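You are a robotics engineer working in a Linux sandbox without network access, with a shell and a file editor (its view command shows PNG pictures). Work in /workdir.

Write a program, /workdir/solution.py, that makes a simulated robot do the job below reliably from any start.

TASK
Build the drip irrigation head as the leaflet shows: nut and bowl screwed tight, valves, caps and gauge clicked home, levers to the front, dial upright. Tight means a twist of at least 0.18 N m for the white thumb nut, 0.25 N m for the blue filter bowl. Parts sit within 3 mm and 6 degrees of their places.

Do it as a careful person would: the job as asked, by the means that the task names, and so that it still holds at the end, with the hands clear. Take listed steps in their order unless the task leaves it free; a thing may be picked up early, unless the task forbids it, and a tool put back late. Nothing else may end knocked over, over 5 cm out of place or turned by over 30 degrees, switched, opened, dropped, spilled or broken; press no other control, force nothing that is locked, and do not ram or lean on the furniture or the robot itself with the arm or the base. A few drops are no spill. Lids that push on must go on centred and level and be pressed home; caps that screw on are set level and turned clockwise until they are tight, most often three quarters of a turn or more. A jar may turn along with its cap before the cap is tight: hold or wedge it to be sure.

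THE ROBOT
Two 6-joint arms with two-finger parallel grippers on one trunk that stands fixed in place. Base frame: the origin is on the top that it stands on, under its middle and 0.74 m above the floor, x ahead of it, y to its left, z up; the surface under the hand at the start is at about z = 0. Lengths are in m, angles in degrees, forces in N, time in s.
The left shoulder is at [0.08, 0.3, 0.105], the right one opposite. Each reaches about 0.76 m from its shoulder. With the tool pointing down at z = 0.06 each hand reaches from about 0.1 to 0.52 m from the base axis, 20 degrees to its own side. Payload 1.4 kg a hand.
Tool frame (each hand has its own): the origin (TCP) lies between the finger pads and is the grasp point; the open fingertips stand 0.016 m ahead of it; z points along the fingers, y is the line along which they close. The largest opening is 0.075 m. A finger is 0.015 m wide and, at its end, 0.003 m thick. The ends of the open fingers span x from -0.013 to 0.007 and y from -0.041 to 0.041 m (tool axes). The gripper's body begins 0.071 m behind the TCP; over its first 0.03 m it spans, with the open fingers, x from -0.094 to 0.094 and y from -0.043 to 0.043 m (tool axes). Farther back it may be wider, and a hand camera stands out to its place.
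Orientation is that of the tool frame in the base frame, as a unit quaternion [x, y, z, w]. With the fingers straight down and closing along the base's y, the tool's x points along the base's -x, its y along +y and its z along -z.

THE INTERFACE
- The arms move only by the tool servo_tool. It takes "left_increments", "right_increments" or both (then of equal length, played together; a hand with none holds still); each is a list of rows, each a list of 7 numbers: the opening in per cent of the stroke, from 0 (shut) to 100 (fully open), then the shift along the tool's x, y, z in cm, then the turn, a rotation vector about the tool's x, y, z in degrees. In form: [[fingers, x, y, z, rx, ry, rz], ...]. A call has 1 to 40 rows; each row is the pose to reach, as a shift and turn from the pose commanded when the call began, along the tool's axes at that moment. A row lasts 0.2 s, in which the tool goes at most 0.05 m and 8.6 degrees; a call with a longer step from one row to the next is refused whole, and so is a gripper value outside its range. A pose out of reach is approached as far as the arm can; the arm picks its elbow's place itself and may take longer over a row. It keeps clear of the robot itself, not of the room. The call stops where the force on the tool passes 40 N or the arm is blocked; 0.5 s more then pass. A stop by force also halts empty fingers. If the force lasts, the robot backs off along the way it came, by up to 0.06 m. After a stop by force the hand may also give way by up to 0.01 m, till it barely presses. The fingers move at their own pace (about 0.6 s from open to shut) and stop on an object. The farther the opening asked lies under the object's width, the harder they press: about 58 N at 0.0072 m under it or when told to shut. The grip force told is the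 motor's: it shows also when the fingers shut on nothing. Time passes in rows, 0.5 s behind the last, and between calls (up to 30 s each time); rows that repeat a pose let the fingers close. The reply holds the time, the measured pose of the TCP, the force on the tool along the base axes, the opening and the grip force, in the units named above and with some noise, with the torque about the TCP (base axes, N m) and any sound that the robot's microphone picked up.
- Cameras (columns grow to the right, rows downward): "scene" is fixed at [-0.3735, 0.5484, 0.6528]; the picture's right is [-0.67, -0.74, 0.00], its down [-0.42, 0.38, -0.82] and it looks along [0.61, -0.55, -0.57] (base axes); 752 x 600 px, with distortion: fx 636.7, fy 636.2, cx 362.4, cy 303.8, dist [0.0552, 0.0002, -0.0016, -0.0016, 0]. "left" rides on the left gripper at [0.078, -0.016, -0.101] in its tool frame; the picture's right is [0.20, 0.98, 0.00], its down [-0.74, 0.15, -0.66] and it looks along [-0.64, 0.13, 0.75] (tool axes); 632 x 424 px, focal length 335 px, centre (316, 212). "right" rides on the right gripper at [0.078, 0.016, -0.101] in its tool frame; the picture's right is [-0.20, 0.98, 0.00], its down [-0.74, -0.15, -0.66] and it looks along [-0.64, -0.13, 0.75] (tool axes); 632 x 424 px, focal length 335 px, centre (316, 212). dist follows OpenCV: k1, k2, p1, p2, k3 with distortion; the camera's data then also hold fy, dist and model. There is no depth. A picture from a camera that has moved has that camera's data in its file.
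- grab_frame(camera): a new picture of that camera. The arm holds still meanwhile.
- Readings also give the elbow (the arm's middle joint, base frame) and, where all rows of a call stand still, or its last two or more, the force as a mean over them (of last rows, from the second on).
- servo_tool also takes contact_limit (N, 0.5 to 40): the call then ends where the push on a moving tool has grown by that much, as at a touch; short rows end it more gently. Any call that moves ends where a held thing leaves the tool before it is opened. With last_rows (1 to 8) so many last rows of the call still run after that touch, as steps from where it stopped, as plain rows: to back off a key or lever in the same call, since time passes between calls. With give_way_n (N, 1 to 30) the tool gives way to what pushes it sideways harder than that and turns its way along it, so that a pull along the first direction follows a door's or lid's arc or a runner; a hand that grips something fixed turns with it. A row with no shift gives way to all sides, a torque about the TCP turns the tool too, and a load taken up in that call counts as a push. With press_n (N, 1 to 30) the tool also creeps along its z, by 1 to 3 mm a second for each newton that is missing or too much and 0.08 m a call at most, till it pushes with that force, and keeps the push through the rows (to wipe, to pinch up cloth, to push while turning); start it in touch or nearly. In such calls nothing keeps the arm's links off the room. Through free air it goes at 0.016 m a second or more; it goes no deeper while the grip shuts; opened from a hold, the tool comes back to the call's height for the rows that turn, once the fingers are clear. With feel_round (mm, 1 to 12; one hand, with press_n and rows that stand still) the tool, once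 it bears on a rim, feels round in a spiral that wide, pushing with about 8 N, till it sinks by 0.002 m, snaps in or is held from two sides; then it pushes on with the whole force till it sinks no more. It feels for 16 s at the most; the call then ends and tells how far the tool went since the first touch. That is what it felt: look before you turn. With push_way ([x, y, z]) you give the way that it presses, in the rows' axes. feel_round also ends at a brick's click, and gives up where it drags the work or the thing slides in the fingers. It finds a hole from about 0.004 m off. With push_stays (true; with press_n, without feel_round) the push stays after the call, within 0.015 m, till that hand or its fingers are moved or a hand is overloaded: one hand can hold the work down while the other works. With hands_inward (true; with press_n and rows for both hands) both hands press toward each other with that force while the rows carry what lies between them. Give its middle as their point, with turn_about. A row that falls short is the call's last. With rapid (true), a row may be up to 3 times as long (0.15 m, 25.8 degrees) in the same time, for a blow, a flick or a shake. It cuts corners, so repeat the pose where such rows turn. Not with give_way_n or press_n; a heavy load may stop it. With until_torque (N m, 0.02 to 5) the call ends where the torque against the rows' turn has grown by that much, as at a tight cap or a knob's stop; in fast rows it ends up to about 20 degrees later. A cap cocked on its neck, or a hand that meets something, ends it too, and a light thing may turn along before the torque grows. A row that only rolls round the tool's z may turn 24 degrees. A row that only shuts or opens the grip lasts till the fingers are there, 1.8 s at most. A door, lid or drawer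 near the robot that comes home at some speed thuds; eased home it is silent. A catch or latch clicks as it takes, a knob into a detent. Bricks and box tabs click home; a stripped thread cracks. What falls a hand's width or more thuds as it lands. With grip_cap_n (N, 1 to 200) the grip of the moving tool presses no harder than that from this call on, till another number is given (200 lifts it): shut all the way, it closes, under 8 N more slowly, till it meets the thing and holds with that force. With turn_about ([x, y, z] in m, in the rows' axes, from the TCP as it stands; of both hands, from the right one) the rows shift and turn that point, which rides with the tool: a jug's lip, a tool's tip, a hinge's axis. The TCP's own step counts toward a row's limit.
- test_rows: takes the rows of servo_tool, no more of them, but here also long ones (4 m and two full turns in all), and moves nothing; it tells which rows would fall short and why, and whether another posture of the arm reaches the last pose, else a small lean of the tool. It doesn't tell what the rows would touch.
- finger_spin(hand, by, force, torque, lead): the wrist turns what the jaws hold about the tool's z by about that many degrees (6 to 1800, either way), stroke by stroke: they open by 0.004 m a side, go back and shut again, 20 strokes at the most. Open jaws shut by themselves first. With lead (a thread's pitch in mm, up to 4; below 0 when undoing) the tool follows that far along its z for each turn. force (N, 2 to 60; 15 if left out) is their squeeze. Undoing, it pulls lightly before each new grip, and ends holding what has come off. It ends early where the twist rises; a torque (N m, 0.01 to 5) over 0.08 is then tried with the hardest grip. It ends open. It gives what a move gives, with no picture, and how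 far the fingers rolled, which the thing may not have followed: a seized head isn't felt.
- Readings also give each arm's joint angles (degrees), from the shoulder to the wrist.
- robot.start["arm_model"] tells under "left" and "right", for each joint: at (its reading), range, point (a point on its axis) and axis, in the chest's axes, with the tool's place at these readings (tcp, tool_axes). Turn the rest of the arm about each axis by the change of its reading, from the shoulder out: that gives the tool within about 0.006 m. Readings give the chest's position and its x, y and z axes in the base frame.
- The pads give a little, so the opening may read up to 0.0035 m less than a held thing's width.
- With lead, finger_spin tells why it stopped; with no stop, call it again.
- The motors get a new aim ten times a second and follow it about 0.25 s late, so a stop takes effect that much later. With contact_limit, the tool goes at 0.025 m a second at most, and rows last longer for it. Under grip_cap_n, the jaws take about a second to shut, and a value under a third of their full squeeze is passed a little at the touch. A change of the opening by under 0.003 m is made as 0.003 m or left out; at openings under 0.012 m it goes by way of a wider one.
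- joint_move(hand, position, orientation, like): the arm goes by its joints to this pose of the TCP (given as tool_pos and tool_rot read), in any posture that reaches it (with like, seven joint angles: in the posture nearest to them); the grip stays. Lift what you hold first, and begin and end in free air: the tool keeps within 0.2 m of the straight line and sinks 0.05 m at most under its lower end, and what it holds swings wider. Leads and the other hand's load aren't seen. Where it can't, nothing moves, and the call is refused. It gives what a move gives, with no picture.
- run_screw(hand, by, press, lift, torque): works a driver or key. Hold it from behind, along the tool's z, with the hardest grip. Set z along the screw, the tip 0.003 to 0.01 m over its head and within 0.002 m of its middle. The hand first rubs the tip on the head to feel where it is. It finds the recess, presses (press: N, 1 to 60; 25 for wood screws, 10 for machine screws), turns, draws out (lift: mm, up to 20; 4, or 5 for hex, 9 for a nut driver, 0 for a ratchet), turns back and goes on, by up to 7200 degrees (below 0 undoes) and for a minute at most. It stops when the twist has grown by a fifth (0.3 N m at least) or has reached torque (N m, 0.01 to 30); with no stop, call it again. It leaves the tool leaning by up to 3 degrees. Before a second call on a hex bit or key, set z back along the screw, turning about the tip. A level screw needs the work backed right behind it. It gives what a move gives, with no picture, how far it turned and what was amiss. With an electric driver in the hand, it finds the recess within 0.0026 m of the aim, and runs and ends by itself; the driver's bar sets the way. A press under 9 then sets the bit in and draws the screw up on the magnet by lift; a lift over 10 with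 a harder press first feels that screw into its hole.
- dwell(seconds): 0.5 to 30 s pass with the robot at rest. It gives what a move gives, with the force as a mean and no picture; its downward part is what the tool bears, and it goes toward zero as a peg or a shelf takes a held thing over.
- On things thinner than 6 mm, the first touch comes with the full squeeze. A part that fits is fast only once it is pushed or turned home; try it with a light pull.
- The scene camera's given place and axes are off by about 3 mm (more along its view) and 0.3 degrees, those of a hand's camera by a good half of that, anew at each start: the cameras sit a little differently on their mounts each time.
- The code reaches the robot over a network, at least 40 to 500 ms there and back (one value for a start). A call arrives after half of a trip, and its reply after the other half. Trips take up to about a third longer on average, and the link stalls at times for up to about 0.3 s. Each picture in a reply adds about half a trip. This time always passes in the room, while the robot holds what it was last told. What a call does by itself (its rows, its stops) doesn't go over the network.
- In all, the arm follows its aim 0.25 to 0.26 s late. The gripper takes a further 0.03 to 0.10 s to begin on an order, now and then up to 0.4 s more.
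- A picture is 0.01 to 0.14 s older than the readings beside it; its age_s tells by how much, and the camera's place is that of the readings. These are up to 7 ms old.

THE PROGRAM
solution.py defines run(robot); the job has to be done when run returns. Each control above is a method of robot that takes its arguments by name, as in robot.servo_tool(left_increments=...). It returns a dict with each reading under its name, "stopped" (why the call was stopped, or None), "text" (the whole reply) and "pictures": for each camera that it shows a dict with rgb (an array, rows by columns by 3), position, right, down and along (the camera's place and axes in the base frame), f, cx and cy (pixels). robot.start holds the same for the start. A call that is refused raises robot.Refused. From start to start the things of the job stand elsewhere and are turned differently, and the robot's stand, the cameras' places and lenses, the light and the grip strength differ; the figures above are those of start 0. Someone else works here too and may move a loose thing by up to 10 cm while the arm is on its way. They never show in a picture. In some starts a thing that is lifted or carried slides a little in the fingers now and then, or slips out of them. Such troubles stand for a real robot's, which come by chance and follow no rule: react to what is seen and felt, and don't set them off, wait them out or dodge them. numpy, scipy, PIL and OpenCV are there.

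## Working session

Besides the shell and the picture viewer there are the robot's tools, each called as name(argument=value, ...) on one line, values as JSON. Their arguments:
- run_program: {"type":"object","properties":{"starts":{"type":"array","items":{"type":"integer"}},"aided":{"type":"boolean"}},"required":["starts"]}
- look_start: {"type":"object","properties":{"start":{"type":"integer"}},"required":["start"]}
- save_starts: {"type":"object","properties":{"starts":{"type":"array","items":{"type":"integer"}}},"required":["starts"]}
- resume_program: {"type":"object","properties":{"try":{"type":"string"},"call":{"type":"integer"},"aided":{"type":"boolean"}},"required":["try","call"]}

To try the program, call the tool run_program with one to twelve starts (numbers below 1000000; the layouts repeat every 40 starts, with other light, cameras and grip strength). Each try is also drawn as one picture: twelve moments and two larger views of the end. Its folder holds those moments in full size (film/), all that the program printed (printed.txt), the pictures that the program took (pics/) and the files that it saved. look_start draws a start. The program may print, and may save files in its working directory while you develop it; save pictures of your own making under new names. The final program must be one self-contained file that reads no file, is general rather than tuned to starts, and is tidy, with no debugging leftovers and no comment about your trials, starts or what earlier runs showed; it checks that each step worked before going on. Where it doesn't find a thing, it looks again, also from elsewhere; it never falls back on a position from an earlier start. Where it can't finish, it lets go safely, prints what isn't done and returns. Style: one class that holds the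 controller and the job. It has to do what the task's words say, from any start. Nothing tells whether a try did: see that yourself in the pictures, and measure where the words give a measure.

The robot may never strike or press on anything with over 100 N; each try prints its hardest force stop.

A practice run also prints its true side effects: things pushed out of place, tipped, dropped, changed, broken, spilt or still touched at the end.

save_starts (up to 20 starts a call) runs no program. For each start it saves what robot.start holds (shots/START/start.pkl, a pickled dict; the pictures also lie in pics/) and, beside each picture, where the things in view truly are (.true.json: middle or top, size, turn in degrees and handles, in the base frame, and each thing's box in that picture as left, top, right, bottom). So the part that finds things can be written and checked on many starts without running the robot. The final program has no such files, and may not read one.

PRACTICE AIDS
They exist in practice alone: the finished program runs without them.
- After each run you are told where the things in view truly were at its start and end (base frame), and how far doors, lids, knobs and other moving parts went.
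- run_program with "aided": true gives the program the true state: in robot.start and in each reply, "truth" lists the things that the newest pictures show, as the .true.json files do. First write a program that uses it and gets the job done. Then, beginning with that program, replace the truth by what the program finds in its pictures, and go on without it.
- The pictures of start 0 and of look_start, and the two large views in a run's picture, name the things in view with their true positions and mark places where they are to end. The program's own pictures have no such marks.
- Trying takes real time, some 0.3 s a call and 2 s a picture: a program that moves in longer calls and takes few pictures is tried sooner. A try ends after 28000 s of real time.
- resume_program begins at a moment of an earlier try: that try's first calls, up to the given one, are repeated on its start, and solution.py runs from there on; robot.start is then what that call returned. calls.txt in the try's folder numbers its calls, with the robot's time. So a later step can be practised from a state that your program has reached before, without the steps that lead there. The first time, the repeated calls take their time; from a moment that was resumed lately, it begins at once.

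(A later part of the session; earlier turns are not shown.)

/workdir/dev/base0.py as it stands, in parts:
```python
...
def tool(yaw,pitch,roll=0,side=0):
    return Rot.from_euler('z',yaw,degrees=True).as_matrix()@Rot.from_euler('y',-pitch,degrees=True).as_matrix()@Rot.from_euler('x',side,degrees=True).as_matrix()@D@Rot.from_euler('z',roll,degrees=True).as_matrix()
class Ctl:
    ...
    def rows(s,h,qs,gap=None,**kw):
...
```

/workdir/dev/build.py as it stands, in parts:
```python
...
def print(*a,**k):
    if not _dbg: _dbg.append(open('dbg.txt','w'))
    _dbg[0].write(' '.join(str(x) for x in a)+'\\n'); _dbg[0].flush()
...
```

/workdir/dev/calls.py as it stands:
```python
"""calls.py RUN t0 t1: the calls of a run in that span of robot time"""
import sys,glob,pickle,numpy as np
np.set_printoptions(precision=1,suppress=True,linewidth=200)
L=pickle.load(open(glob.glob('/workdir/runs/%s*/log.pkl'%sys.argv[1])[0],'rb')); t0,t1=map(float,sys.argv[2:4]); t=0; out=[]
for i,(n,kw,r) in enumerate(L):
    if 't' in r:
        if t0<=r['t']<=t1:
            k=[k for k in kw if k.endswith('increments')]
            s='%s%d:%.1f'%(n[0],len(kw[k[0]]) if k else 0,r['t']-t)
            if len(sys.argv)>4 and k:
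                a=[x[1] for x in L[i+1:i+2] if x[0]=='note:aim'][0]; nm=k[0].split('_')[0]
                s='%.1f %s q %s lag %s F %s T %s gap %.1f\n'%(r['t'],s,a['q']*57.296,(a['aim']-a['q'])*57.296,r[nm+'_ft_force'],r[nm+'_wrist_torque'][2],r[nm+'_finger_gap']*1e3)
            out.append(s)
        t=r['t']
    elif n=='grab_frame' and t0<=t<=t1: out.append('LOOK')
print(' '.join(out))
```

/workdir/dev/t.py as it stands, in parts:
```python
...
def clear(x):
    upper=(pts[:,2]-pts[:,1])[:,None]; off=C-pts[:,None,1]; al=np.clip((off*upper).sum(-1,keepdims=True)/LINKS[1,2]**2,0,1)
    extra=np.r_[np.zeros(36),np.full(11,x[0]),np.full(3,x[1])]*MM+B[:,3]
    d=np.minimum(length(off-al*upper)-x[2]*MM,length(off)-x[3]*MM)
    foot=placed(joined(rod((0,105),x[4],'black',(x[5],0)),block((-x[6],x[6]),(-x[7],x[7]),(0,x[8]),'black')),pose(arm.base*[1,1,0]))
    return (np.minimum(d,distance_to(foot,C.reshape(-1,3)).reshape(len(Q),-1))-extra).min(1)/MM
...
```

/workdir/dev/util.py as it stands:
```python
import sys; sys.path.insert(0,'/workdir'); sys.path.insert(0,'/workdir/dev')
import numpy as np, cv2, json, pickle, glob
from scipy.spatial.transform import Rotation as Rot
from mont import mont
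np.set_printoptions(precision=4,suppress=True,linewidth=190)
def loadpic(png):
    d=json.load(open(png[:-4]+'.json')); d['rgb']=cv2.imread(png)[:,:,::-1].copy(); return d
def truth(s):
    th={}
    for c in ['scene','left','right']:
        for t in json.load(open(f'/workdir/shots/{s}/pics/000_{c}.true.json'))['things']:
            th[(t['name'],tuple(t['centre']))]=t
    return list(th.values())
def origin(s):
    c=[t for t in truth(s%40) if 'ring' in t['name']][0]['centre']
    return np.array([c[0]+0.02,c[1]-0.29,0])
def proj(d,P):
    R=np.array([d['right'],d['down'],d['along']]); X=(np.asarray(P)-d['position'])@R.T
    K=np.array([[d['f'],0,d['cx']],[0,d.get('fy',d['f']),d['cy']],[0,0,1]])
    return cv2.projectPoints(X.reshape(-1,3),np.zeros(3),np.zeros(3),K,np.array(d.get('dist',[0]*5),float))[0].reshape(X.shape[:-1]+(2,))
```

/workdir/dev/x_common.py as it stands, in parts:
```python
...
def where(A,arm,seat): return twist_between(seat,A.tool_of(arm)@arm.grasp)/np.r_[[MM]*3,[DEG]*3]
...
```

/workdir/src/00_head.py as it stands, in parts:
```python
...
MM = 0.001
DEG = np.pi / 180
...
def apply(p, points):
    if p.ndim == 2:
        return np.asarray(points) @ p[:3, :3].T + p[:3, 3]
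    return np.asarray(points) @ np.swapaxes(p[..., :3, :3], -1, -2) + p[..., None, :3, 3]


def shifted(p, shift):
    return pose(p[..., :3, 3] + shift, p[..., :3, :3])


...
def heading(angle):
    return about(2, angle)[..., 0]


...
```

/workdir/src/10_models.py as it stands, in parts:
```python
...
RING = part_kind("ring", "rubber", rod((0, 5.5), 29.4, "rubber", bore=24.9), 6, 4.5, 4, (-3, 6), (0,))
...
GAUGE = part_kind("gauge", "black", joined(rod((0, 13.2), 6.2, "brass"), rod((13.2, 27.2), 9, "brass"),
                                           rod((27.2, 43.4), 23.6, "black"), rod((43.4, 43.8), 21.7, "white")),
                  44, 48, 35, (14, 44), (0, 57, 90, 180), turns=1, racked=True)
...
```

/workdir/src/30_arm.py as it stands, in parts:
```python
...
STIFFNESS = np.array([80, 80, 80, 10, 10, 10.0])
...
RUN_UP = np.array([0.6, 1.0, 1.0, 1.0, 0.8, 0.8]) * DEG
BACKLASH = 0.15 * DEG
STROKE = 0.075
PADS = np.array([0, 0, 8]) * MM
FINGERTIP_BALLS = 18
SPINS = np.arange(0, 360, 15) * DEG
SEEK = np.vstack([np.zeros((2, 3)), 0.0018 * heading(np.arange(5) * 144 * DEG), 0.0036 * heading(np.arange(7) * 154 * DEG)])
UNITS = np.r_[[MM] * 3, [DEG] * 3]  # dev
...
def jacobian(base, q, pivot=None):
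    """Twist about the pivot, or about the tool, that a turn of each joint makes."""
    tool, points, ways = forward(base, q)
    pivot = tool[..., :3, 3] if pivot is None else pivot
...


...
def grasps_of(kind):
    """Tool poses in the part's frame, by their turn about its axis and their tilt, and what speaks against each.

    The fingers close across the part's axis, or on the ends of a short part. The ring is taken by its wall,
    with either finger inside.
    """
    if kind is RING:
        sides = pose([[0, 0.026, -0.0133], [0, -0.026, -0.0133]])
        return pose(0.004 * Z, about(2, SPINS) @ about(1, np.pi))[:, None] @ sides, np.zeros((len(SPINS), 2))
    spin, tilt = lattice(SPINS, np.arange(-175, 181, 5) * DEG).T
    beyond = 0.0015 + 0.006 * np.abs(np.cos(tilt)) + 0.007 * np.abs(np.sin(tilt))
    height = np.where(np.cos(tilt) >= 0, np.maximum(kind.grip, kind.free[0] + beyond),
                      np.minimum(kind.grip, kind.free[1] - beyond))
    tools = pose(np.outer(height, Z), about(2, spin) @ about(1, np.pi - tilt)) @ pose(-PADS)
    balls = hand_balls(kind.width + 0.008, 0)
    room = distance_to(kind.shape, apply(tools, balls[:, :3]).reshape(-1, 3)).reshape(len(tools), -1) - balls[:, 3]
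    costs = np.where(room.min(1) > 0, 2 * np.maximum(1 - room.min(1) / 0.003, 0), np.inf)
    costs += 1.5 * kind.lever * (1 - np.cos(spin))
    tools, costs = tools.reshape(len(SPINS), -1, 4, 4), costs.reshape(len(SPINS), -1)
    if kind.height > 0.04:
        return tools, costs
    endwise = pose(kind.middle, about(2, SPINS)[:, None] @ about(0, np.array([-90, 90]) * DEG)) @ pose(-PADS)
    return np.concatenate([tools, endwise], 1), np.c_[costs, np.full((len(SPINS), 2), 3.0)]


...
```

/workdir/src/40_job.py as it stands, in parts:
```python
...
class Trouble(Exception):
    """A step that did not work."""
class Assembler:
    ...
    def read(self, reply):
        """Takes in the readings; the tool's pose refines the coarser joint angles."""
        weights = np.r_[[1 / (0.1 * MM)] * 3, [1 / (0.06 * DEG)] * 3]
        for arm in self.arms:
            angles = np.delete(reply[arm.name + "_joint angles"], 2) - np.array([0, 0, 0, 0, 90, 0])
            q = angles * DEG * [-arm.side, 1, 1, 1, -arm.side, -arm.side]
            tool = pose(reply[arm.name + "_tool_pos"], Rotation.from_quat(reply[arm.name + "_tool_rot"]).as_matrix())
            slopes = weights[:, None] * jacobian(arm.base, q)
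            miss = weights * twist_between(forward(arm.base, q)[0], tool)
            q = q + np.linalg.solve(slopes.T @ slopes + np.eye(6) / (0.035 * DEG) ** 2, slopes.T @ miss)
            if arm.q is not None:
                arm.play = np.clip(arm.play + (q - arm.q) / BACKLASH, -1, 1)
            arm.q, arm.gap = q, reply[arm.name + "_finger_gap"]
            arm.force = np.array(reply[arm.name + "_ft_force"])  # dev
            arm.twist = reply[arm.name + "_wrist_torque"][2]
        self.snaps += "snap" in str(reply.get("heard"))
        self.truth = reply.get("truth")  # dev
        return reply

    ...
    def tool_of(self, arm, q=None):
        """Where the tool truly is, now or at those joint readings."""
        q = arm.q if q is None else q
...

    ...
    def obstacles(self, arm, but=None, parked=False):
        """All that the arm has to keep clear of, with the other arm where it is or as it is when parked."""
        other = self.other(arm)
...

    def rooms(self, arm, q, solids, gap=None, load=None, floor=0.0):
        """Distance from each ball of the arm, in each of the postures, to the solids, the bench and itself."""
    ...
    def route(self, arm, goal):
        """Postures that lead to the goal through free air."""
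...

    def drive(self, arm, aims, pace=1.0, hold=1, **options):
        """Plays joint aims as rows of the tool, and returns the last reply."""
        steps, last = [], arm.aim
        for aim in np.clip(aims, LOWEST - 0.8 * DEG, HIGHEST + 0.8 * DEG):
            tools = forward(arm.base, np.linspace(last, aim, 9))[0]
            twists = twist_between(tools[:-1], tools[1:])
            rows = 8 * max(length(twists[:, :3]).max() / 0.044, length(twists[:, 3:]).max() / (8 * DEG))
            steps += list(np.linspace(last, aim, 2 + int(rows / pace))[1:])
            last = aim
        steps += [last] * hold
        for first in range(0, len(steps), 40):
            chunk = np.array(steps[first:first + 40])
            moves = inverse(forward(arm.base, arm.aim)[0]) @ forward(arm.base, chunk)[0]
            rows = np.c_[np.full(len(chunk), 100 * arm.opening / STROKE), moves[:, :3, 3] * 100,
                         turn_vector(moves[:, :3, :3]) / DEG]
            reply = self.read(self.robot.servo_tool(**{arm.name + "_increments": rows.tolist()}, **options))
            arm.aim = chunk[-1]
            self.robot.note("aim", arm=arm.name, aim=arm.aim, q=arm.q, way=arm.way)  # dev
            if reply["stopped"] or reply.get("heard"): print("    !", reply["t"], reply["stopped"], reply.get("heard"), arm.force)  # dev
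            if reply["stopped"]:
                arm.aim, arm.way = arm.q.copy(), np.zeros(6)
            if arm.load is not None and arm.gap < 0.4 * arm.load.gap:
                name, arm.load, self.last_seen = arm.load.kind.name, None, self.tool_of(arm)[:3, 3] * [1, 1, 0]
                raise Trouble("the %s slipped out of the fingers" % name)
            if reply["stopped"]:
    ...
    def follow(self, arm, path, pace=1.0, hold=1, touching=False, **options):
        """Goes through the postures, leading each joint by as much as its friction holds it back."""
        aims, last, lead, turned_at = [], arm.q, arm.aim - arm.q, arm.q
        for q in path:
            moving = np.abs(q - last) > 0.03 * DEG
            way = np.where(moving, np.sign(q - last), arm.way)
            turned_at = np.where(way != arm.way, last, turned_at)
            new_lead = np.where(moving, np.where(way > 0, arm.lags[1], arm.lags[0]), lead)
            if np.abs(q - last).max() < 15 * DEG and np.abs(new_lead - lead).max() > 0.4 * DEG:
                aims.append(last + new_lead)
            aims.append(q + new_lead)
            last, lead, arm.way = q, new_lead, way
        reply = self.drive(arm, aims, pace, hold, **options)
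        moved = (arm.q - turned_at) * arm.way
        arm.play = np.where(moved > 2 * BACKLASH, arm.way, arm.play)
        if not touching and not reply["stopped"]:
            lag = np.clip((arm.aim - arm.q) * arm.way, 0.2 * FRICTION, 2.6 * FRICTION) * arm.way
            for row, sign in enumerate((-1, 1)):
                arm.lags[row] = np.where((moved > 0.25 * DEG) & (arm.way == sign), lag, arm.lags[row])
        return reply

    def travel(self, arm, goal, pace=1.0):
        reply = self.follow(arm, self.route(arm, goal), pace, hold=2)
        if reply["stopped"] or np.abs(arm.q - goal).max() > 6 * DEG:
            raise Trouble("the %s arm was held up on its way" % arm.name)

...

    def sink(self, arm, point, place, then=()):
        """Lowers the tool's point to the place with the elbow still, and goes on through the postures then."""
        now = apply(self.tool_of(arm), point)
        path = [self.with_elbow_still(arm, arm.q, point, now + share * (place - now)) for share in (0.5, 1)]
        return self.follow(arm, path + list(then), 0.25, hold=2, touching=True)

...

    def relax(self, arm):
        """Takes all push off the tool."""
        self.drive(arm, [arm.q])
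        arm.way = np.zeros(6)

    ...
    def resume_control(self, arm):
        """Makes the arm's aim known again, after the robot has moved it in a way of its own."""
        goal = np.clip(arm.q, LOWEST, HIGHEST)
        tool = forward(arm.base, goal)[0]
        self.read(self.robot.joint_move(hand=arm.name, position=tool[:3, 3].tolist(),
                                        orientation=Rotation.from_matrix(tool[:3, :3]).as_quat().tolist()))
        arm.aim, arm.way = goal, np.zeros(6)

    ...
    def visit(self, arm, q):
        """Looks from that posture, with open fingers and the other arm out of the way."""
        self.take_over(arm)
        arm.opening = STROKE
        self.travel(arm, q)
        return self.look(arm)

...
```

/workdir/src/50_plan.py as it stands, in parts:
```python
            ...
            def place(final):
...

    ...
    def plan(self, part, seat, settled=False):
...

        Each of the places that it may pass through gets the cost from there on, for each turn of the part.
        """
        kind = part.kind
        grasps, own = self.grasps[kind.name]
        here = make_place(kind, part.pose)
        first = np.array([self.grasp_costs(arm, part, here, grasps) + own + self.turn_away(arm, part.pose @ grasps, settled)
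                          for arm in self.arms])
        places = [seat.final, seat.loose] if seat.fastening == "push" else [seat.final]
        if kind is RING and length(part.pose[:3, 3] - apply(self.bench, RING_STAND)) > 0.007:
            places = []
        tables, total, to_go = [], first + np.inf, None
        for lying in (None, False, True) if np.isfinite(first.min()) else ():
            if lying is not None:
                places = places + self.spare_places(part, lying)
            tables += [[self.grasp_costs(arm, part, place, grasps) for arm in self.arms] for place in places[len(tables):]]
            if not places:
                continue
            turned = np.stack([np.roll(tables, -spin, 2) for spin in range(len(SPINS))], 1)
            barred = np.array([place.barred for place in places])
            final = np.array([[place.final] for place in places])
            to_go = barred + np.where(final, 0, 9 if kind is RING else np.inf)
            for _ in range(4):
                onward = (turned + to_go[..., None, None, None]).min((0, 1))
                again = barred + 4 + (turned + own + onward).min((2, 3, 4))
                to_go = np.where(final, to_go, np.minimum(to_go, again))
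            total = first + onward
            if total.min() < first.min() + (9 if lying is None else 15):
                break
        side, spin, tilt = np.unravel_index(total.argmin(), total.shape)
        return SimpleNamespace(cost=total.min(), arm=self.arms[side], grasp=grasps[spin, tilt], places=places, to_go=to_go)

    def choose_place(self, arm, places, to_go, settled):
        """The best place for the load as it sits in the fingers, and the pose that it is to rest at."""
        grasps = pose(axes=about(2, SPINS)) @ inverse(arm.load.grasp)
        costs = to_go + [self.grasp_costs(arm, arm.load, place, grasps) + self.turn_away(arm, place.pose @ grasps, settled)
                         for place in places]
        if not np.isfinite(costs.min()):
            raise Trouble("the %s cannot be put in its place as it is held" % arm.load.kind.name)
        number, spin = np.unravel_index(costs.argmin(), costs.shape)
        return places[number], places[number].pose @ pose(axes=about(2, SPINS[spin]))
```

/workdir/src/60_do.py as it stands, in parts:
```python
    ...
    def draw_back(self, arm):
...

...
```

```bash
cd /workdir && ls -la --time-style=full-iso runs/024_start28 runs/024_start38 runs/023_start28 | head -40; ls -d --time-style=full-iso -l runs/* | awk '{print $7, $9}' | cut -c1-8,19- | tr '\n' ';'
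```

```text
runs/023_start28:
total 2920
drwxr-xr-x  4 agent agent    4096 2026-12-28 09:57:19.327965230 +0000 .
drwxr-xr-x 53 agent agent    4096 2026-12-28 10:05:11.839985160 +0000 ..
-rw-r--r--  1 agent agent    6694 1970-01-01 00:00:00.000000000 +0000 calls.txt
-rw-r--r--  1 agent agent    1929 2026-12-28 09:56:36.356215875 +0000 dbg.txt
drwxr-xr-x  2 agent agent    4096 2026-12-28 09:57:19.315965229 +0000 film
-rw-r--r--  1 agent agent 1058963 1970-01-01 00:00:00.000000000 +0000 film.png
-rw-r--r--  1 agent agent 1802035 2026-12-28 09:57:14.347965020 +0000 log.pkl
drwxr-xr-x  2 agent agent    4096 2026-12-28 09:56:32.902270384 +0000 pics
-rw-r--r--  1 agent agent       0 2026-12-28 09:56:32.873019153 +0000 printed.txt
-rw-r--r--  1 agent agent   95535 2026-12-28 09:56:32.591356822 +0000 solution.py

runs/024_start28:
total 1192
drwxr-xr-x  4 agent agent   4096 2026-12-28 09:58:33.662482748 +0000 .
drwxr-xr-x 53 agent agent   4096 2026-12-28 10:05:11.839985160 +0000 ..
-rw-r--r--  1 agent agent    619 1970-01-01 00:00:00.000000000 +0000 calls.txt
-rw-r--r--  1 agent agent    470 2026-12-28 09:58:29.623968195 +0000 dbg.txt
drwxr-xr-x  2 agent agent   4096 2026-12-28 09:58:33.655968365 +0000 film
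-rw-r--r--  1 agent agent 904066 1970-01-01 00:00:00.000000000 +0000 film.png
-rw-r--r--  1 agent agent 188048 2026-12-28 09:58:29.628567253 +0000 log.pkl
drwxr-xr-x  2 agent agent   4096 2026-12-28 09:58:24.192963175 +0000 pics
-rw-r--r--  1 agent agent      0 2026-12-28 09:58:24.162003983 +0000 printed.txt
-rw-r--r--  1 agent agent  98685 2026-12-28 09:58:23.872995506 +0000 solution.py

runs/024_start38:
total 1312
drwxr-xr-x  4 agent agent    4096 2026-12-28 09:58:39.203968599 +0000 .
drwxr-xr-x 53 agent agent    4096 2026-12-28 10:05:11.839985160 +0000 ..
-rw-r--r--  1 agent agent     666 1970-01-01 00:00:00.000000000 +0000 calls.txt
-rw-r--r--  1 agent agent     335 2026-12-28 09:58:34.946854647 +0000 dbg.txt
drwxr-xr-x  2 agent agent    4096 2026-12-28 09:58:39.195968599 +0000 film
-rw-r--r--  1 agent agent 1008615 1970-01-01 00:00:00.000000000 +0000 film.png
-rw-r--r--  1 agent agent  201233 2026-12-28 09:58:34.951735771 +0000 log.pkl
drwxr-xr-x  2 agent agent    4096 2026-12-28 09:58:24.604428410 +0000 pics
-rw-r--r--  1 agent agent       0 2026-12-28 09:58:24.573621078 +0000 printed.txt
-rw-r--r--  1 agent agent   98685 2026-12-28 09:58:24.284083511 +0000 solution.py
07:29:55 runs/003_start0;07:30:55 runs/004_start0;07:34:11 runs/005_start0;07:34:16 runs/005_start1;07:37:19 runs/006_start0;07:37:25 runs/006_start22;07:41:49 runs/007_start0;07:44:38 runs/008_start10;07:45:20 runs/008_start19;08:07:09 runs/009_start0;08:07:13 runs/009_start1;08:12:30 runs/010_start0;08:15:08 runs/011_start13;08:17:12 runs/012_start1;08:19:37 runs/013_start1;08:19:41 runs/013_start13;08:21:25 runs/014_start1;08:21:23 runs/014_start13;08:24:43 runs/015_start1;08:27:31 runs/016_start0;08:27:28 runs/016_start2;08:27:22 runs/016_start3;08:27:34 runs/016_start5;08:30:35 runs/017_start0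;08:29:54 runs/017_start2;08:30:26 runs/017_start3;08:30:22 runs/017_start5;08:35:09 runs/018_start0;08:37:22 runs/018_start1;08:42:23 runs/018_start13;08:35:24 runs/018_start5;08:37:04 runs/018_start9;09:05:43 runs/019_start13;09:02:31 runs/019_start23;09:15:57 runs/020_start21;09:26:06 runs/021_start10;09:25:58 runs/021_start15;09:25:58 runs/021_start19;09:25:58 runs/021_start27;09:25:55 runs/021_start39;09:26:06 runs/021_start4;09:29:28 runs/022_start10;09:29:19 runs/022_start15;09:29:08 runs/022_start19;09:29:15 runs/022_start27;09:29:08 runs/022_start39;09:29:05 runs/022_start4;09:57:19 runs/023_start28;09:58:33 runs/024_start28;09:58:39 runs/024_start38;12:19:04 runs/025_start13;
```

```bash
cd /workdir && sed -n '/== nut/,/== gauge/p' runs/025_start13/dbg.txt | cut -c1-190; python3 dev/calls.py 025 330 400; sed -n '/== ring/,/== pack t 153/p' runs/025_start13/dbg.txt | cut -c1-190
```

```text
== nut t 293 cpu 19
    look left score 0.35 n 20 reach 6 surprise 1.9 moved [ 0.  0. -0.  0.  0.  0.]
  seen nut q 3.9 turn_known True | T d=[ 3. -1.  1.] yaw -85 tilt 0 z 0
  plan left 1.3 lean 10 change [-0.32 -1.76  0.24 -0.05  0.2   0.37]
  at grasp [-0.58  0.29  0.57  0.17 -0.23 -0.19]
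  load 0.68 1.5 [ 0.85 -0.44  0.32 -0.08 -0.28  0.02] slid 0.68 [ 0.89 -0.44  0.26 -0.09 -0.27  0.02] | T d=[ 2. -1.  1.] yaw -85 tilt 1 z 161
  to final [222.05 318.83 135.  ] lean 10
  load 0.63 1.6 [ 0.99 -0.46  0.12 -0.11 -0.23  0.02] slid 0.63 [ 1.14 -0.49 -0.14 -0.13 -0.2   0.03] | T d=[ 2. -0.  1.] yaw -85 tilt 3 z 142
  over rim 138 [-0.26 -0.23  8.18  0.42 -3.76  0.23]
  sunk [-0.48  0.18 -0.05  0.23 -0.36 -0.09] [1.9 1.4 4.9] | T d=[2. 0. 0.] yaw -85 tilt 0 z 135
  stroke left 14 6 lean 0
  stroke sunk 0.6 [0.03, 0.07, 0.1, 0.08, 0.09] [ 1.06  0.34 -1.19 -0.1  -0.76  0.45] | T d=[2. 0. 6.] yaw 79 tilt 0 z 135
  stroke sunk 1.3 [0.07, 0.03, 0.09, 0.08, 0.03] [ 1.04  1.43 -1.97  0.16 -0.77  0.52] | T d=[2. 0. 6.] yaw -115 tilt 0 z 134
  stroke sunk 1.9 [0.08, 0.03, 0.04, 0.04, 0.11] [ 1.19  0.74 -1.09  0.2  -1.07  0.39] | T d=[2. 0. 5.] yaw 48 tilt 0 z 133
  stroke sunk 2.6 [0.04, 0.06, 0.06, 0.07, 0.08] [ 1.1   1.11 -1.03  0.08 -1.08  0.63] | T d=[2. 0. 5.] yaw -146 tilt 0 z 133
  stroke sunk 3.2 [0.02, 0.07, 0.04, 0.08, 0.06] [ 1.28  0.68 -0.34  0.14 -1.09  0.55] | T d=[2. 0. 4.] yaw 18 tilt 0 z 132
  stroke sunk 3.9 [0.07, 0.03, 0.07, 0.07, 0.07] [ 1.08  0.32 -1.78  0.09 -0.99  0.46] | T d=[2. 0. 4.] yaw -176 tilt 0 z 131
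  stroke sunk 4.5 [0.05, 0.05, 0.07, 0.06, 0.08] [ 1.02  1.42 -1.41  0.3  -0.85  0.18] | T d=[2. 0. 3.] yaw -12 tilt 0 z 131
  stroke sunk 5.2 [0.08, 0.09, 0.09, 0.1, 0.06] [ 1.24  0.53 -2.1   0.07 -0.51  0.36] | T d=[2. 0. 2.] yaw 155 tilt 0 z 130
  stroke sunk 5.8 [0.06, 0.09, 0.07, 0.07, 0.08] [ 1.05  0.24 -1.36 -0.13 -0.9   0.48] | T d=[2. 0. 2.] yaw -41 tilt 0 z 129
  stroke sunk 6.5 [0.07, 0.03, 0.06, 0.06, 0.07] [ 1.33  0.79 -1.02  0.16 -0.58  0.55] | T d=[2. 0. 1.] yaw 126 tilt 0 z 129
  stroke sunk 7.1 [0.05, 0.07, 0.07, 0.01, 0.06] [ 0.74  0.31 -1.69  0.23 -1.15  0.99] | T d=[ 2.  0. -1.] yaw -69 tilt 0 z 128
  stroke sunk 7.8 [0.48, 0.29, 0.22, 0.29, 0.35] [ 0.85  1.64 -2.39  0.12 -0.6   2.35] | T d=[ 2.  0. -1.] yaw -177 tilt 0 z 128
  stroke sunk 7.9 [0.29, 0.22, 0.29, 0.35, 0.44] [ 1.03 -0.47 -1.38  0.23 -0.25  2.6 ] | T d=[ 2.  0. -1.] yaw -177 tilt 0 z 128
  inspect nut score 0.83 n 103 [ 0.02  0.27  0.09 -0.03 -0.2   0.  ] True | T d=[ 2.  0. -1.] yaw -177 tilt 0 z 128
== bowl t 741 cpu 21
    look left score 0.66 n 17 reach 6 surprise 2.3 moved [ 0.  0. -0.  0.  0.  0.]
  seen bowl q 1.7 turn_known True | T d=[ 1. -2.  1.] yaw -105 tilt 0 z 0
  plan left 1.2 lean 25 change [ 1.99 -3.46  2.11  0.17  0.29 -0.14]
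  at grasp [-1.28  0.54 -1.39  0.1  -0.05 -0.02]
    look left score 0.67 n 44 reach 6 surprise 1.0 moved [ 0.  0. -0.  0.  0.  0.]
  load 0.59 1.5 [ 0.46 -0.54 -0.16  0.1  -0.37 -0.04] slid 0.61 [ 0.4  -0.56 -1.18 -0.   -1.04 -0.  ] | T d=[ 3. -1.  1.] yaw -74 tilt 1 z 158
  to final [222.05 318.83  65.  ] lean 25
  over rim 143 [ 0.5  -0.82 84.64 -0.01 -4.69 -0.22]
  sunk [-0.21 -1.5  68.43 -0.33  0.25 -0.51] [1.1 1.4 1.4] | T d=[ 2. -1. 70.] yaw -75 tilt 1 z 134
  over rim 128 [-0.35 -1.2  67.8   0.12 -3.55 -0.22]
  sunk [ 0.41 -1.09 48.85  0.   -0.02 -0.35] [0.8 1.2 1.7] | T d=[ 3. -1. 50.] yaw -75 tilt 1 z 114
  load 0.45 1.5 [-0.7  -0.73  0.17  0.17 -0.98 -0.08] slid 0.45 [-0.73 -0.72  0.06  0.15 -1.07 -0.07] | T d=[1. 0. 1.] yaw -75 tilt 2 z 75
  over rim 72 [-0.11  0.11 10.54  0.22 -3.93  0.3 ]
  sunk [ 1.88  0.68 -0.9   0.23 -0.42 -0.29] [-3.1 -1.3  3.6] | T d=[3. 0. 1.] yaw -75 tilt 0 z 65
  stroke left 18 8 lean 0
  stroke sunk 2.1 [0.08, 0.08, 0.08, 0.11, 0.08] [ 0.61  0.45 -2.18  0.02 -0.79  0.22] | T d=[2. 0. 6.] yaw 29 tilt 0 z 63
  stroke sunk 4.2 [0.09, 0.06, 0.05, 0.09, 0.08] [ 0.83  1.01 -2.84 -0.   -0.72  0.55] | T d=[2. 0. 5.] yaw 135 tilt 0 z 61
  stroke sunk 6.4 [0.09, 0.06, 0.05, 0.06, 0.1] [ 0.88  0.38 -2.87 -0.08 -0.63  0.95] | T d=[2. 0. 3.] yaw -119 tilt 0 z 59
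  stroke sunk 8.5 [0.08, 0.06, 0.08, 0.14, 0.13] [ 0.62  0.54 -2.78 -0.05 -0.55  0.61] | T d=[2. 0. 1.] yaw -14 tilt 0 z 57
  stroke sunk 9.6 [0.14, 0.13, 0.08, 0.45, 0.46] [-15.71  -1.33  -0.58   0.04   3.94   2.21] | T d=[ 2.  0. -1.] yaw -81 tilt 0 z 56
  inspect bowl score 0.63 n 262 [ 0.62 -0.12 -0.34 -0.35  0.3   0.  ] True | T d=[ 2.  0. -1.] yaw -81 tilt 0 z 56
== gauge t 972 cpu 23
s23:5.1 s5:2.8 s15:4.1 s15:3.6 s16:3.8 s15:3.5 s7:2.0 s2:1.0 s3:1.4 s40:8.5 s5:1.6 s5:2.8 s15:3.6 s15:4.0 s16:3.8 s14:3.4 s7:2.0 s2:0.9 s3:1.4 s40:8.6 s5:1.6 s5:2.7
== ring t 68 cpu 11
    look left score 0.31 n 101 reach 8 surprise 0.9 moved [ 0.  0. -0.  0.  0.  0.]
  seen ring q 3.1 turn_known True | T d=[1. 1. 0.] yaw -90 tilt 0 z 12
  plan left 0.2 lean 1 change [ 0.22  1.85 -2.73 -1.03  0.07  0.49]
  at grasp [ 0.43 -0.13  1.02 -0.06 -0.13 -0.03]
  load 0.71 5.3 [-0.63 -2.43  1.23 -0.47  0.05 -0.11] slid 0.71 [-0.81 -2.51  1.55 -0.25 -0.16 -0.01] | T d=[ 0. -0.  1.] yaw -73 tilt 11 z 152
  to final [222.05 318.83  68.  ] lean 1
  load 0.71 5.0 [-0.55 -2.39  0.9  -0.2   0.09 -0.09] slid 0.72 [-0.74 -2.49  1.28  0.06 -0.14 -0.01] | T d=[-0.  1.  1.] yaw -72 tilt 8 z 85
  load 0.71 5.2 [-0.4  -2.48  0.65 -0.39  0.12 -0.07] slid 0.73 [-0.56 -2.57  0.98 -0.18 -0.07 -0.01] | T d=[ 1. -0. -0.] yaw -73 tilt 7 z 79
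  hook (68, 3, 8) [-0.37  2.25  0.06 -7.95 -0.07  0.03] [0.2 0.1 3.3] | T d=[-1.  3.  1.] yaw -73 tilt 8 z 64
  hook (66, -3, 7) [-0.39 -0.66  0.12 -6.17 -0.22 -0.58] [-1.7  4.2  5.5] | T d=[-1.  1.  1.] yaw -73 tilt 6 z 66
  hook (64, -4, 0) [ 0.17 -2.06  0.21  0.35 -0.58 -0.3 ] [-1.8  3.5  6.2] | T d=[ 0. -1.  1.] yaw -73 tilt 1 z 69
  hook (64, 0, 0) [-0.33 -1.31 -0.59 -0.17 -0.32 -0.  ] [-1.6 -0.8  7.3] | T d=[ 0. -1.  1.] yaw -73 tilt 1 z 69
  opened [-2.77 -0.44  0.51 -0.12  0.56 -0.36] | T d=[0. 0. 1.] yaw -73 tilt 1 z 68
  rolled [-1.7   0.38  0.58  0.46 -7.98  0.02] | T d=[ -1.   0. -18.] yaw -74 tilt 0 z 50
  inspect ring score 0.73 n 122 [-0.63 -0.29  1.94  0.72 -2.91 15.  ] True | T d=[-1.  0. -0.] yaw -74 tilt 0 z 50
== pack t 109 cpu 12
    look left score 0.00 n 0 reach 7 surprise 0.0 moved [ 0.  0. -0.  0.  0.  0.]
  seen pack q 4.3 turn_known True | T d=[1. 0. 0.] yaw 19 tilt 0 z 0
  plan left 2.3 lean 15 change [-2.25 -1.59  1.08 -0.3  -0.27  0.58]
  at grasp [-1.96 -0.78 -1.29 -0.16  0.22 -0.53]
    look left score 0.56 n 412 reach 6 surprise 3.7 moved [-1.5 -0.2 -1.2 -0.   0.1 -0.6]
  load 0.62 1.6 [-0.83  0.13  0.95 -0.12 -0.6   0.03] slid 0.66 [-1.96  0.33  2.61  0.01 -2.78 -0.  ] | T d=[ 2. -1.  2.] yaw -12 tilt 0 z 153
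  to final [222.05 318.83  72.  ] lean 14
  over rim 138 [-1.41  0.2  73.94  0.76 -4.56 -0.15]
  sunk [-0.41 -0.08 56.8  -0.27  0.08  0.03] [1.8 0.  0.9] | T d=[ 2.  0. 59.] yaw -11 tilt 0 z 131
  load 0.75 2.2 [-0.96  0.07  1.31 -0.04 -1.42  0.01] slid 0.76 [-1.41  0.18  1.89  0.02 -1.87 -0.  ] | T d=[ 1. -1.  2.] yaw -10 tilt 4 z 129
  over rim 125 [-0.24  0.06 56.33  0.85 -4.61  0.09]
  sunk [-0.04  0.79 37.3   0.14 -0.41 -0.17] [-0.6 -1.   1.7] | T d=[ 2.  0. 40.] yaw -10 tilt 1 z 111
  inspect pack score 0.69 n 105 [ -0.79  -0.15   0.03  -1.58  -0.58 -30.  ] True | T d=[ 2.  0. -0.] yaw -10 tilt 0 z 72
== pack t 153 cpu 14
```

```bash
cd /workdir && cat dev/plan_test.py dev/lib.py && python3 - <<'E'
import pickle,numpy as np
np.set_printoptions(precision=4,suppress=True)
L=pickle.load(open('runs/025_start13/log.pkl','rb'))
for n,k,r in L:
    if n=='note:look' and k['load'] and k['load'][0]=='ring': print(k['load'][1][:3,3])
E
```

```text
"""offline: plans every step of a layout from the true start poses"""
from data import *
import time
class R:
    def note(self,*a,**k): pass
def tilt(p): return np.degrees(np.arccos(np.clip(p[2,2],-1,1)))
def setup(s):
    r=R(); r.start=pickle.load(open(f'/workdir/shots/{s}/start.pkl','rb')); A=Assembler(r); A.bench=pose(origin(s)); A.make_seats()
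    lf=[t for t in truth(s) if 'leaflet' in t['name']]
    if lf:
        yaw=(lf[0]['yaw']+90)*DEG; A.leaflet=placed(LEAFLET,pose(np.array(lf[0]['centre'])*[1,1,0]-0.096*heading(yaw),about(2,yaw)))
    T=[]
    for t in truth(s):
        if kind_of(t) and not any(u['name']==t['name'] and length(np.array(u['centre'])-t['centre'])<0.012 for u in T): T.append(t)
    for t in T:
        k=kind_of(t); p=true_pose(t,k)
        if t['tilt']>20:
            rest=min(k.rests,key=lambda r:abs(tilt(r)-t['tilt'])); yaw=t['yaw']+(180 if k is HEAD else 90 if 'valve' in k.name else 0)
            p=pose(np.array(t['centre'])*[1,1,0],about(2,yaw*DEG))@rest
        A.parts.append(SimpleNamespace(kind=k,pose=p,fitted=False,quality=2,turn_known=True))
    for arm in A.arms: arm.q=parked_posture(arm)
    return A
def simulate(A,s,verbose=False):
    out=[]
    for seat in A.seats:
        c=A.loose_parts(seat.kind); w=seat.kind.name.split()[0][:4]
        if not c:
            A.parts.append(SimpleNamespace(kind=seat.kind,pose=seat.pose,fitted=True)); seat.done=True; out.append(w+':?'); continue
        part=min(c,key=lambda p:A.plan(p,seat).cost) if len(c)>1 else c[0]; txt=''; c0=None
        for hop in range(5):
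            pl=A.plan(part,seat); c0=pl.cost if c0 is None else c0
            if not np.isfinite(pl.cost): txt+='FAIL(t%.0f at %s)'%(tilt(part.pose),part.pose[:2,3].round(2)); break
            arm=pl.arm; A.busy=arm; part.grasp=inverse(pl.grasp); A.forget(part); arm.load=part
            place,target=A.choose_place(arm,pl.places,pl.to_go,False); arm.load=None; A.parts.append(part)
            txt+=arm.name[0].upper()+('' if place.final else 's' if place is seat.loose else 'r' if place.rims else 'b' if tilt(target)<5 else 'l')
            if verbose: print(w,arm.name,'lean %.0f -> %.0f'%(180-tilt(part.pose@pl.grasp),180-tilt(target@pl.grasp)),'cost %.1f'%pl.cost,target[:3,3].round(3))
            part.pose=target
            if place.final: break
        if len(txt)>1 or c0>9: out.append('%s:%s(%.0f)'%(w,txt,c0))
        part.pose=seat.pose; part.fitted=True; seat.done=True
    return ' '.join(o for o in out if not o.endswith('?'))
if __name__=='__main__':
    for s in map(int,sys.argv[1:]):
        t=time.time(); A=setup(s); n=len(A.parts); print(s,n,simulate(A,s,len(sys.argv)==2),'%.0fs'%(time.time()-t),flush=True)
import sys,glob,os
sys.path.insert(0,'/workdir/dev')
from util import *
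_src=''.join(open(_f).read() for _f in sorted(glob.glob('/workdir/src/[0-8]*.py')))
_all='/tmp/all_%d.py'%(hash(_src)%7 if 0 else 0); open(_all,'w').write(_src)
exec(compile(_src,_all,'exec'))
def draw(view,edges,match=None,scale=2,img=None,col=None):
    im=img if img is not None else cv2.resize(np.clip(view.image*1.15,0,255).astype(np.uint8)[:,:,::-1],None,fx=scale,fy=scale,interpolation=cv2.INTER_CUBIC)
    px=(project(view,edges.points)+0.5)*scale-0.5
    for k,p in enumerate(px):
        c=col or ((0,255,0) if match is None or match[k]>0.4 else (0,0,255))
        cv2.circle(im,(int(round(p[0]*16)),int(round(p[1]*16))),12,c,-1,cv2.LINE_AA,4)
    return im
def runlog(run):
    """yields (kind, kw, reply, png files) """
    L=pickle.load(open(run+'/log.pkl','rb'))
    return L
def runpics(run):
    """list of (png, camera, last readings, index in log)"""
    L=runlog(run); files=sorted(glob.glob(run+'/pics/*.png'))
    files=[f for f in files if not os.path.basename(f).startswith('000_')]
    out=[];k=0;last=None
    for i,(n,kw,r) in enumerate(L):
        if 't' in r: last=r
        if n=='grab_frame':
            if k<len(files): out.append((files[k],kw['camera'],last,i))
            k+=1
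    return out,L
[ 0.0001 -0.024   0.0176]
[-0.0005 -0.0265  0.0189]
[-0.0004 -0.0264  0.0185]
```

```bash
cd /workdir && cp -r src src_bak_025 && python3 - <<'E'
import re
def sub(f,a,b,n=1):
    s=open(f).read(); assert s.count(a)>=1,(f,a); assert n!=1 or s.count(a)==1,(f,a,s.count(a)); open(f,'w').write(s.replace(a,b))
A='src/30_arm.py'; J='src/40_job.py'; P='src/50_plan.py'; D='src/60_do.py'
sub(A,'''BACKLASH = 0.15 * DEG
''','''BACKLASH = 0.15 * DEG
FLEX = 0.27 * MM
''')
sub(A,'''    if kind is RING:
        return held
''','''    if kind is RING:
        return shifted(held, (np.sign(held[1, 3]) * 0.0265 - held[1, 3]) * Y)
''')
sub(A,'''SEEK = np.vstack([np.zeros((2, 3)), 0.0018 * heading(np.arange(5) * 144 * DEG), 0.0036 * heading(np.arange(7) * 154 * DEG)])''',
'''SEEK = np.vstack([np.zeros((2, 3)), 0.002 * heading(np.arange(5) * 144 * DEG)])''')
sub(J,'''            arm.force = np.array(reply[arm.name + "_ft_force"])  # dev
            arm.twist = reply[arm.name + "_wrist_torque"][2]
''','''            arm.force = np.array(reply[arm.name + "_ft_force"])  # dev
            arm.push, arm.twist = reply[arm.name + "_ft_force"][2], reply[arm.name + "_wrist_torque"][2]
''')
sub(J,'''            reply = self.read(self.robot.servo_tool(**{arm.name + "_increments": rows.tolist()}, **options))
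''','''            reply = self.order("servo_tool", **{arm.name + "_increments": rows.tolist()}, **options)
''')
sub(J,'''        self.read(self.robot.joint_move(hand=arm.name, position=tool[:3, 3].tolist(),
                                        orientation=Rotation.from_matrix(tool[:3, :3]).as_quat().tolist()))
''','''        self.order("joint_move", hand=arm.name, position=tool[:3, 3].tolist(),
                   orientation=Rotation.from_matrix(tool[:3, :3]).as_quat().tolist())
''')
sub(J,'''    def drive(self, arm, aims''','''    def order(self, control, **arguments):
        try:
            return self.read(getattr(self.robot, control)(**arguments))
        except self.robot.Refused as refusal:
            raise Trouble("the robot refused a move (%s)" % refusal) from refusal

    def drive(self, arm, aims''')
sub(J,'''        aims, last, lead, turned_at = [], arm.q, arm.aim - arm.q, arm.q
''','''        aims, start, last, lead, turned_at = [], arm.q, arm.q, arm.aim - arm.q, arm.q
''')
sub(J,'''            for row, sign in enumerate((-1, 1)):
                arm.lags[row] = np.where((moved > 0.25 * DEG) & (arm.way == sign), lag, arm.lags[row])
''','''            running = moved > np.where(turned_at == start, 0.25, 3) * DEG
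            for row, sign in enumerate((-1, 1)):
                learnt = (arm.way == sign) & (running | (np.abs(lag) > np.abs(arm.lags[row])))
                arm.lags[row] = np.where(learnt, lag, arm.lags[row])
''')
sub(J,'''    def travel(self, arm, goal, pace=1.0):
        reply = self.follow(arm, self.route(arm, goal), pace, hold=2)
''','''    def travel(self, arm, goal, opening=None):
        """Goes to that posture through free air. Fingers that are to open wider are first drawn clear."""
        if opening is not None:
            gaps = np.arange(opening, arm.gap, -0.004)
            if any(self.rooms(arm, arm.q, self.obstacles(arm), gap).min() < 0.004 for gap in gaps):
                self.draw_back(arm)
            arm.opening = opening
        reply = self.follow(arm, self.route(arm, goal), hold=2)
''')
sub(J,'''    def sink(self, arm, point, place, then=()):''','''    def sink(self, arm, point, place, then=(), touching=True):''')
sub(J,'''path + list(then), 0.25, hold=2, touching=True)''','''path + list(then), 0.25, 2, touching)''')
sub(J,'''        arm.opening = STROKE
        self.travel(arm, q)
''','''        self.travel(arm, q, STROKE)
''')
sub(J,'''    def relax(self, arm):
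        """Takes all push off the tool."""
''','''    def press(self, arm, rest, point, force):
        """Leads the joints beyond the aim rest by as much as pushes the tool's point down with that force."""
        lead = jacobian(arm.base, arm.q, apply(self.tool_of(arm), point))[:3].T @ (-force * Z) / STIFFNESS
        return self.drive(arm, [rest + lead], 0.25, hold=2)

    def relax(self, arm):
        """Takes all push off the tool."""
''')
# planner: a gauge whose turn is unknown may not go to its seat; the loose seat only where needed
sub(P,'''        places = [seat.final, seat.loose] if seat.fastening == "push" else [seat.final]
''','''        places = [seat.final]
''')
sub(P,'''            total = first + onward
''','''            if kind is GAUGE and not part.turn_known:
                onward = (turned + np.where(final, np.inf, to_go)[..., None, None, None]).min((0, 1))
            total = first + onward
''')
sub(P,'''        if not np.isfinite(costs.min()):
            raise Trouble("the %s cannot be put''','''        if arm.load.kind is GAUGE and not arm.load.turn_known:
            costs[[place.final for place in places]] = np.inf
        if not np.isfinite(costs.min()):
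            raise Trouble("the %s cannot be put''')
E
cd dev && export OMP_NUM_THREADS=1 && (python3 plan_test.py $(seq 0 19) > /tmp/p1.txt & python3 plan_test.py $(seq 20 39) > /tmp/p2.txt; wait); cat /tmp/p1.txt /tmp/p2.txt | cut -c1-170
```

```text
0 16 bowl:LlL(8) 6s
1 16 head:RbR(9) 5s
2 16 head:RbR(9) head:RlRbR(17) 13s
3 16  4s
4 16 gaug:RlRrR(14) 7s
5 16 head:RbR(10) head:RlRbR(14) 12s
6 16 head:RbR(9) head:RbR(9) 11s
7 16 head:RbR(9) head:RlRbR(14) 10s
8 16 head:RbR(9) 5s
9 16 head:RbR(9) 5s
10 16 gaug:RlRrR(17) head:RlRbR(14) 11s
11 15 head:RbR(9) head:RlRbR(14) 14s
12 16 head:LbL(12) 6s
13 16  4s
14 16 head:RbR(10) 4s
15 16 gaug:LrL(9) head:LlLbL(14) 9s
16 16 head:RbL(10) head:LlLbL(15) head:RlLbL(15) 15s
17 16 bowl:LlL(8) gaug:LlLrL(18) head:RlRbR(14) 12s
18 16 gaug:LrL(7) head:LbL(10) head:LlLbL(15) 10s
19 15 yell:RlLrL(19) head:LbL(10) 7s
20 16 head:LlLbL(14) head:LlLbL(14) 22s
21 16 head:RbR(10) head:RlRbR(13) 15s
22 15 head:RbR(9) head:RlRbR(19) 14s
23 16 head:RbR(10) head:RlRbR(13) head:RlRbR(13) 21s
24 16 gaug:LrL(10) head:RlRbR(15) 10s
25 16 head:RbR(9) 8s
26 16 bowl:RlR(9) 5s
27 16 bowl:LlL(8) gree:RlRrR(18) 6s
28 15 head:RlRbR(19) 9s
29 16 bowl:LlL(8) head:RbR(9) head:RbR(9) head:RlRbR(14) 12s
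30 16  4s
31 16  4s
32 16 head:RlRbR(14) 11s
33 16 bowl:LbL(8) gaug:R(10) head:RbR(9) 5s
34 16 bowl:LlL(9) head:RbR(9) head:RbR(9) 7s
35 16 bowl:R(10) head:RbR(9) 5s
36 16 head:RbR(9) head:RlRbR(17) 13s
37 16 head:RlRbR(14) 8s
38 16 bowl:LlL(8) head:RlRbR(13) head:LlRbR(22) 20s
39 16 bowl:LlL(8) head:RlRbR(13) 13s
```

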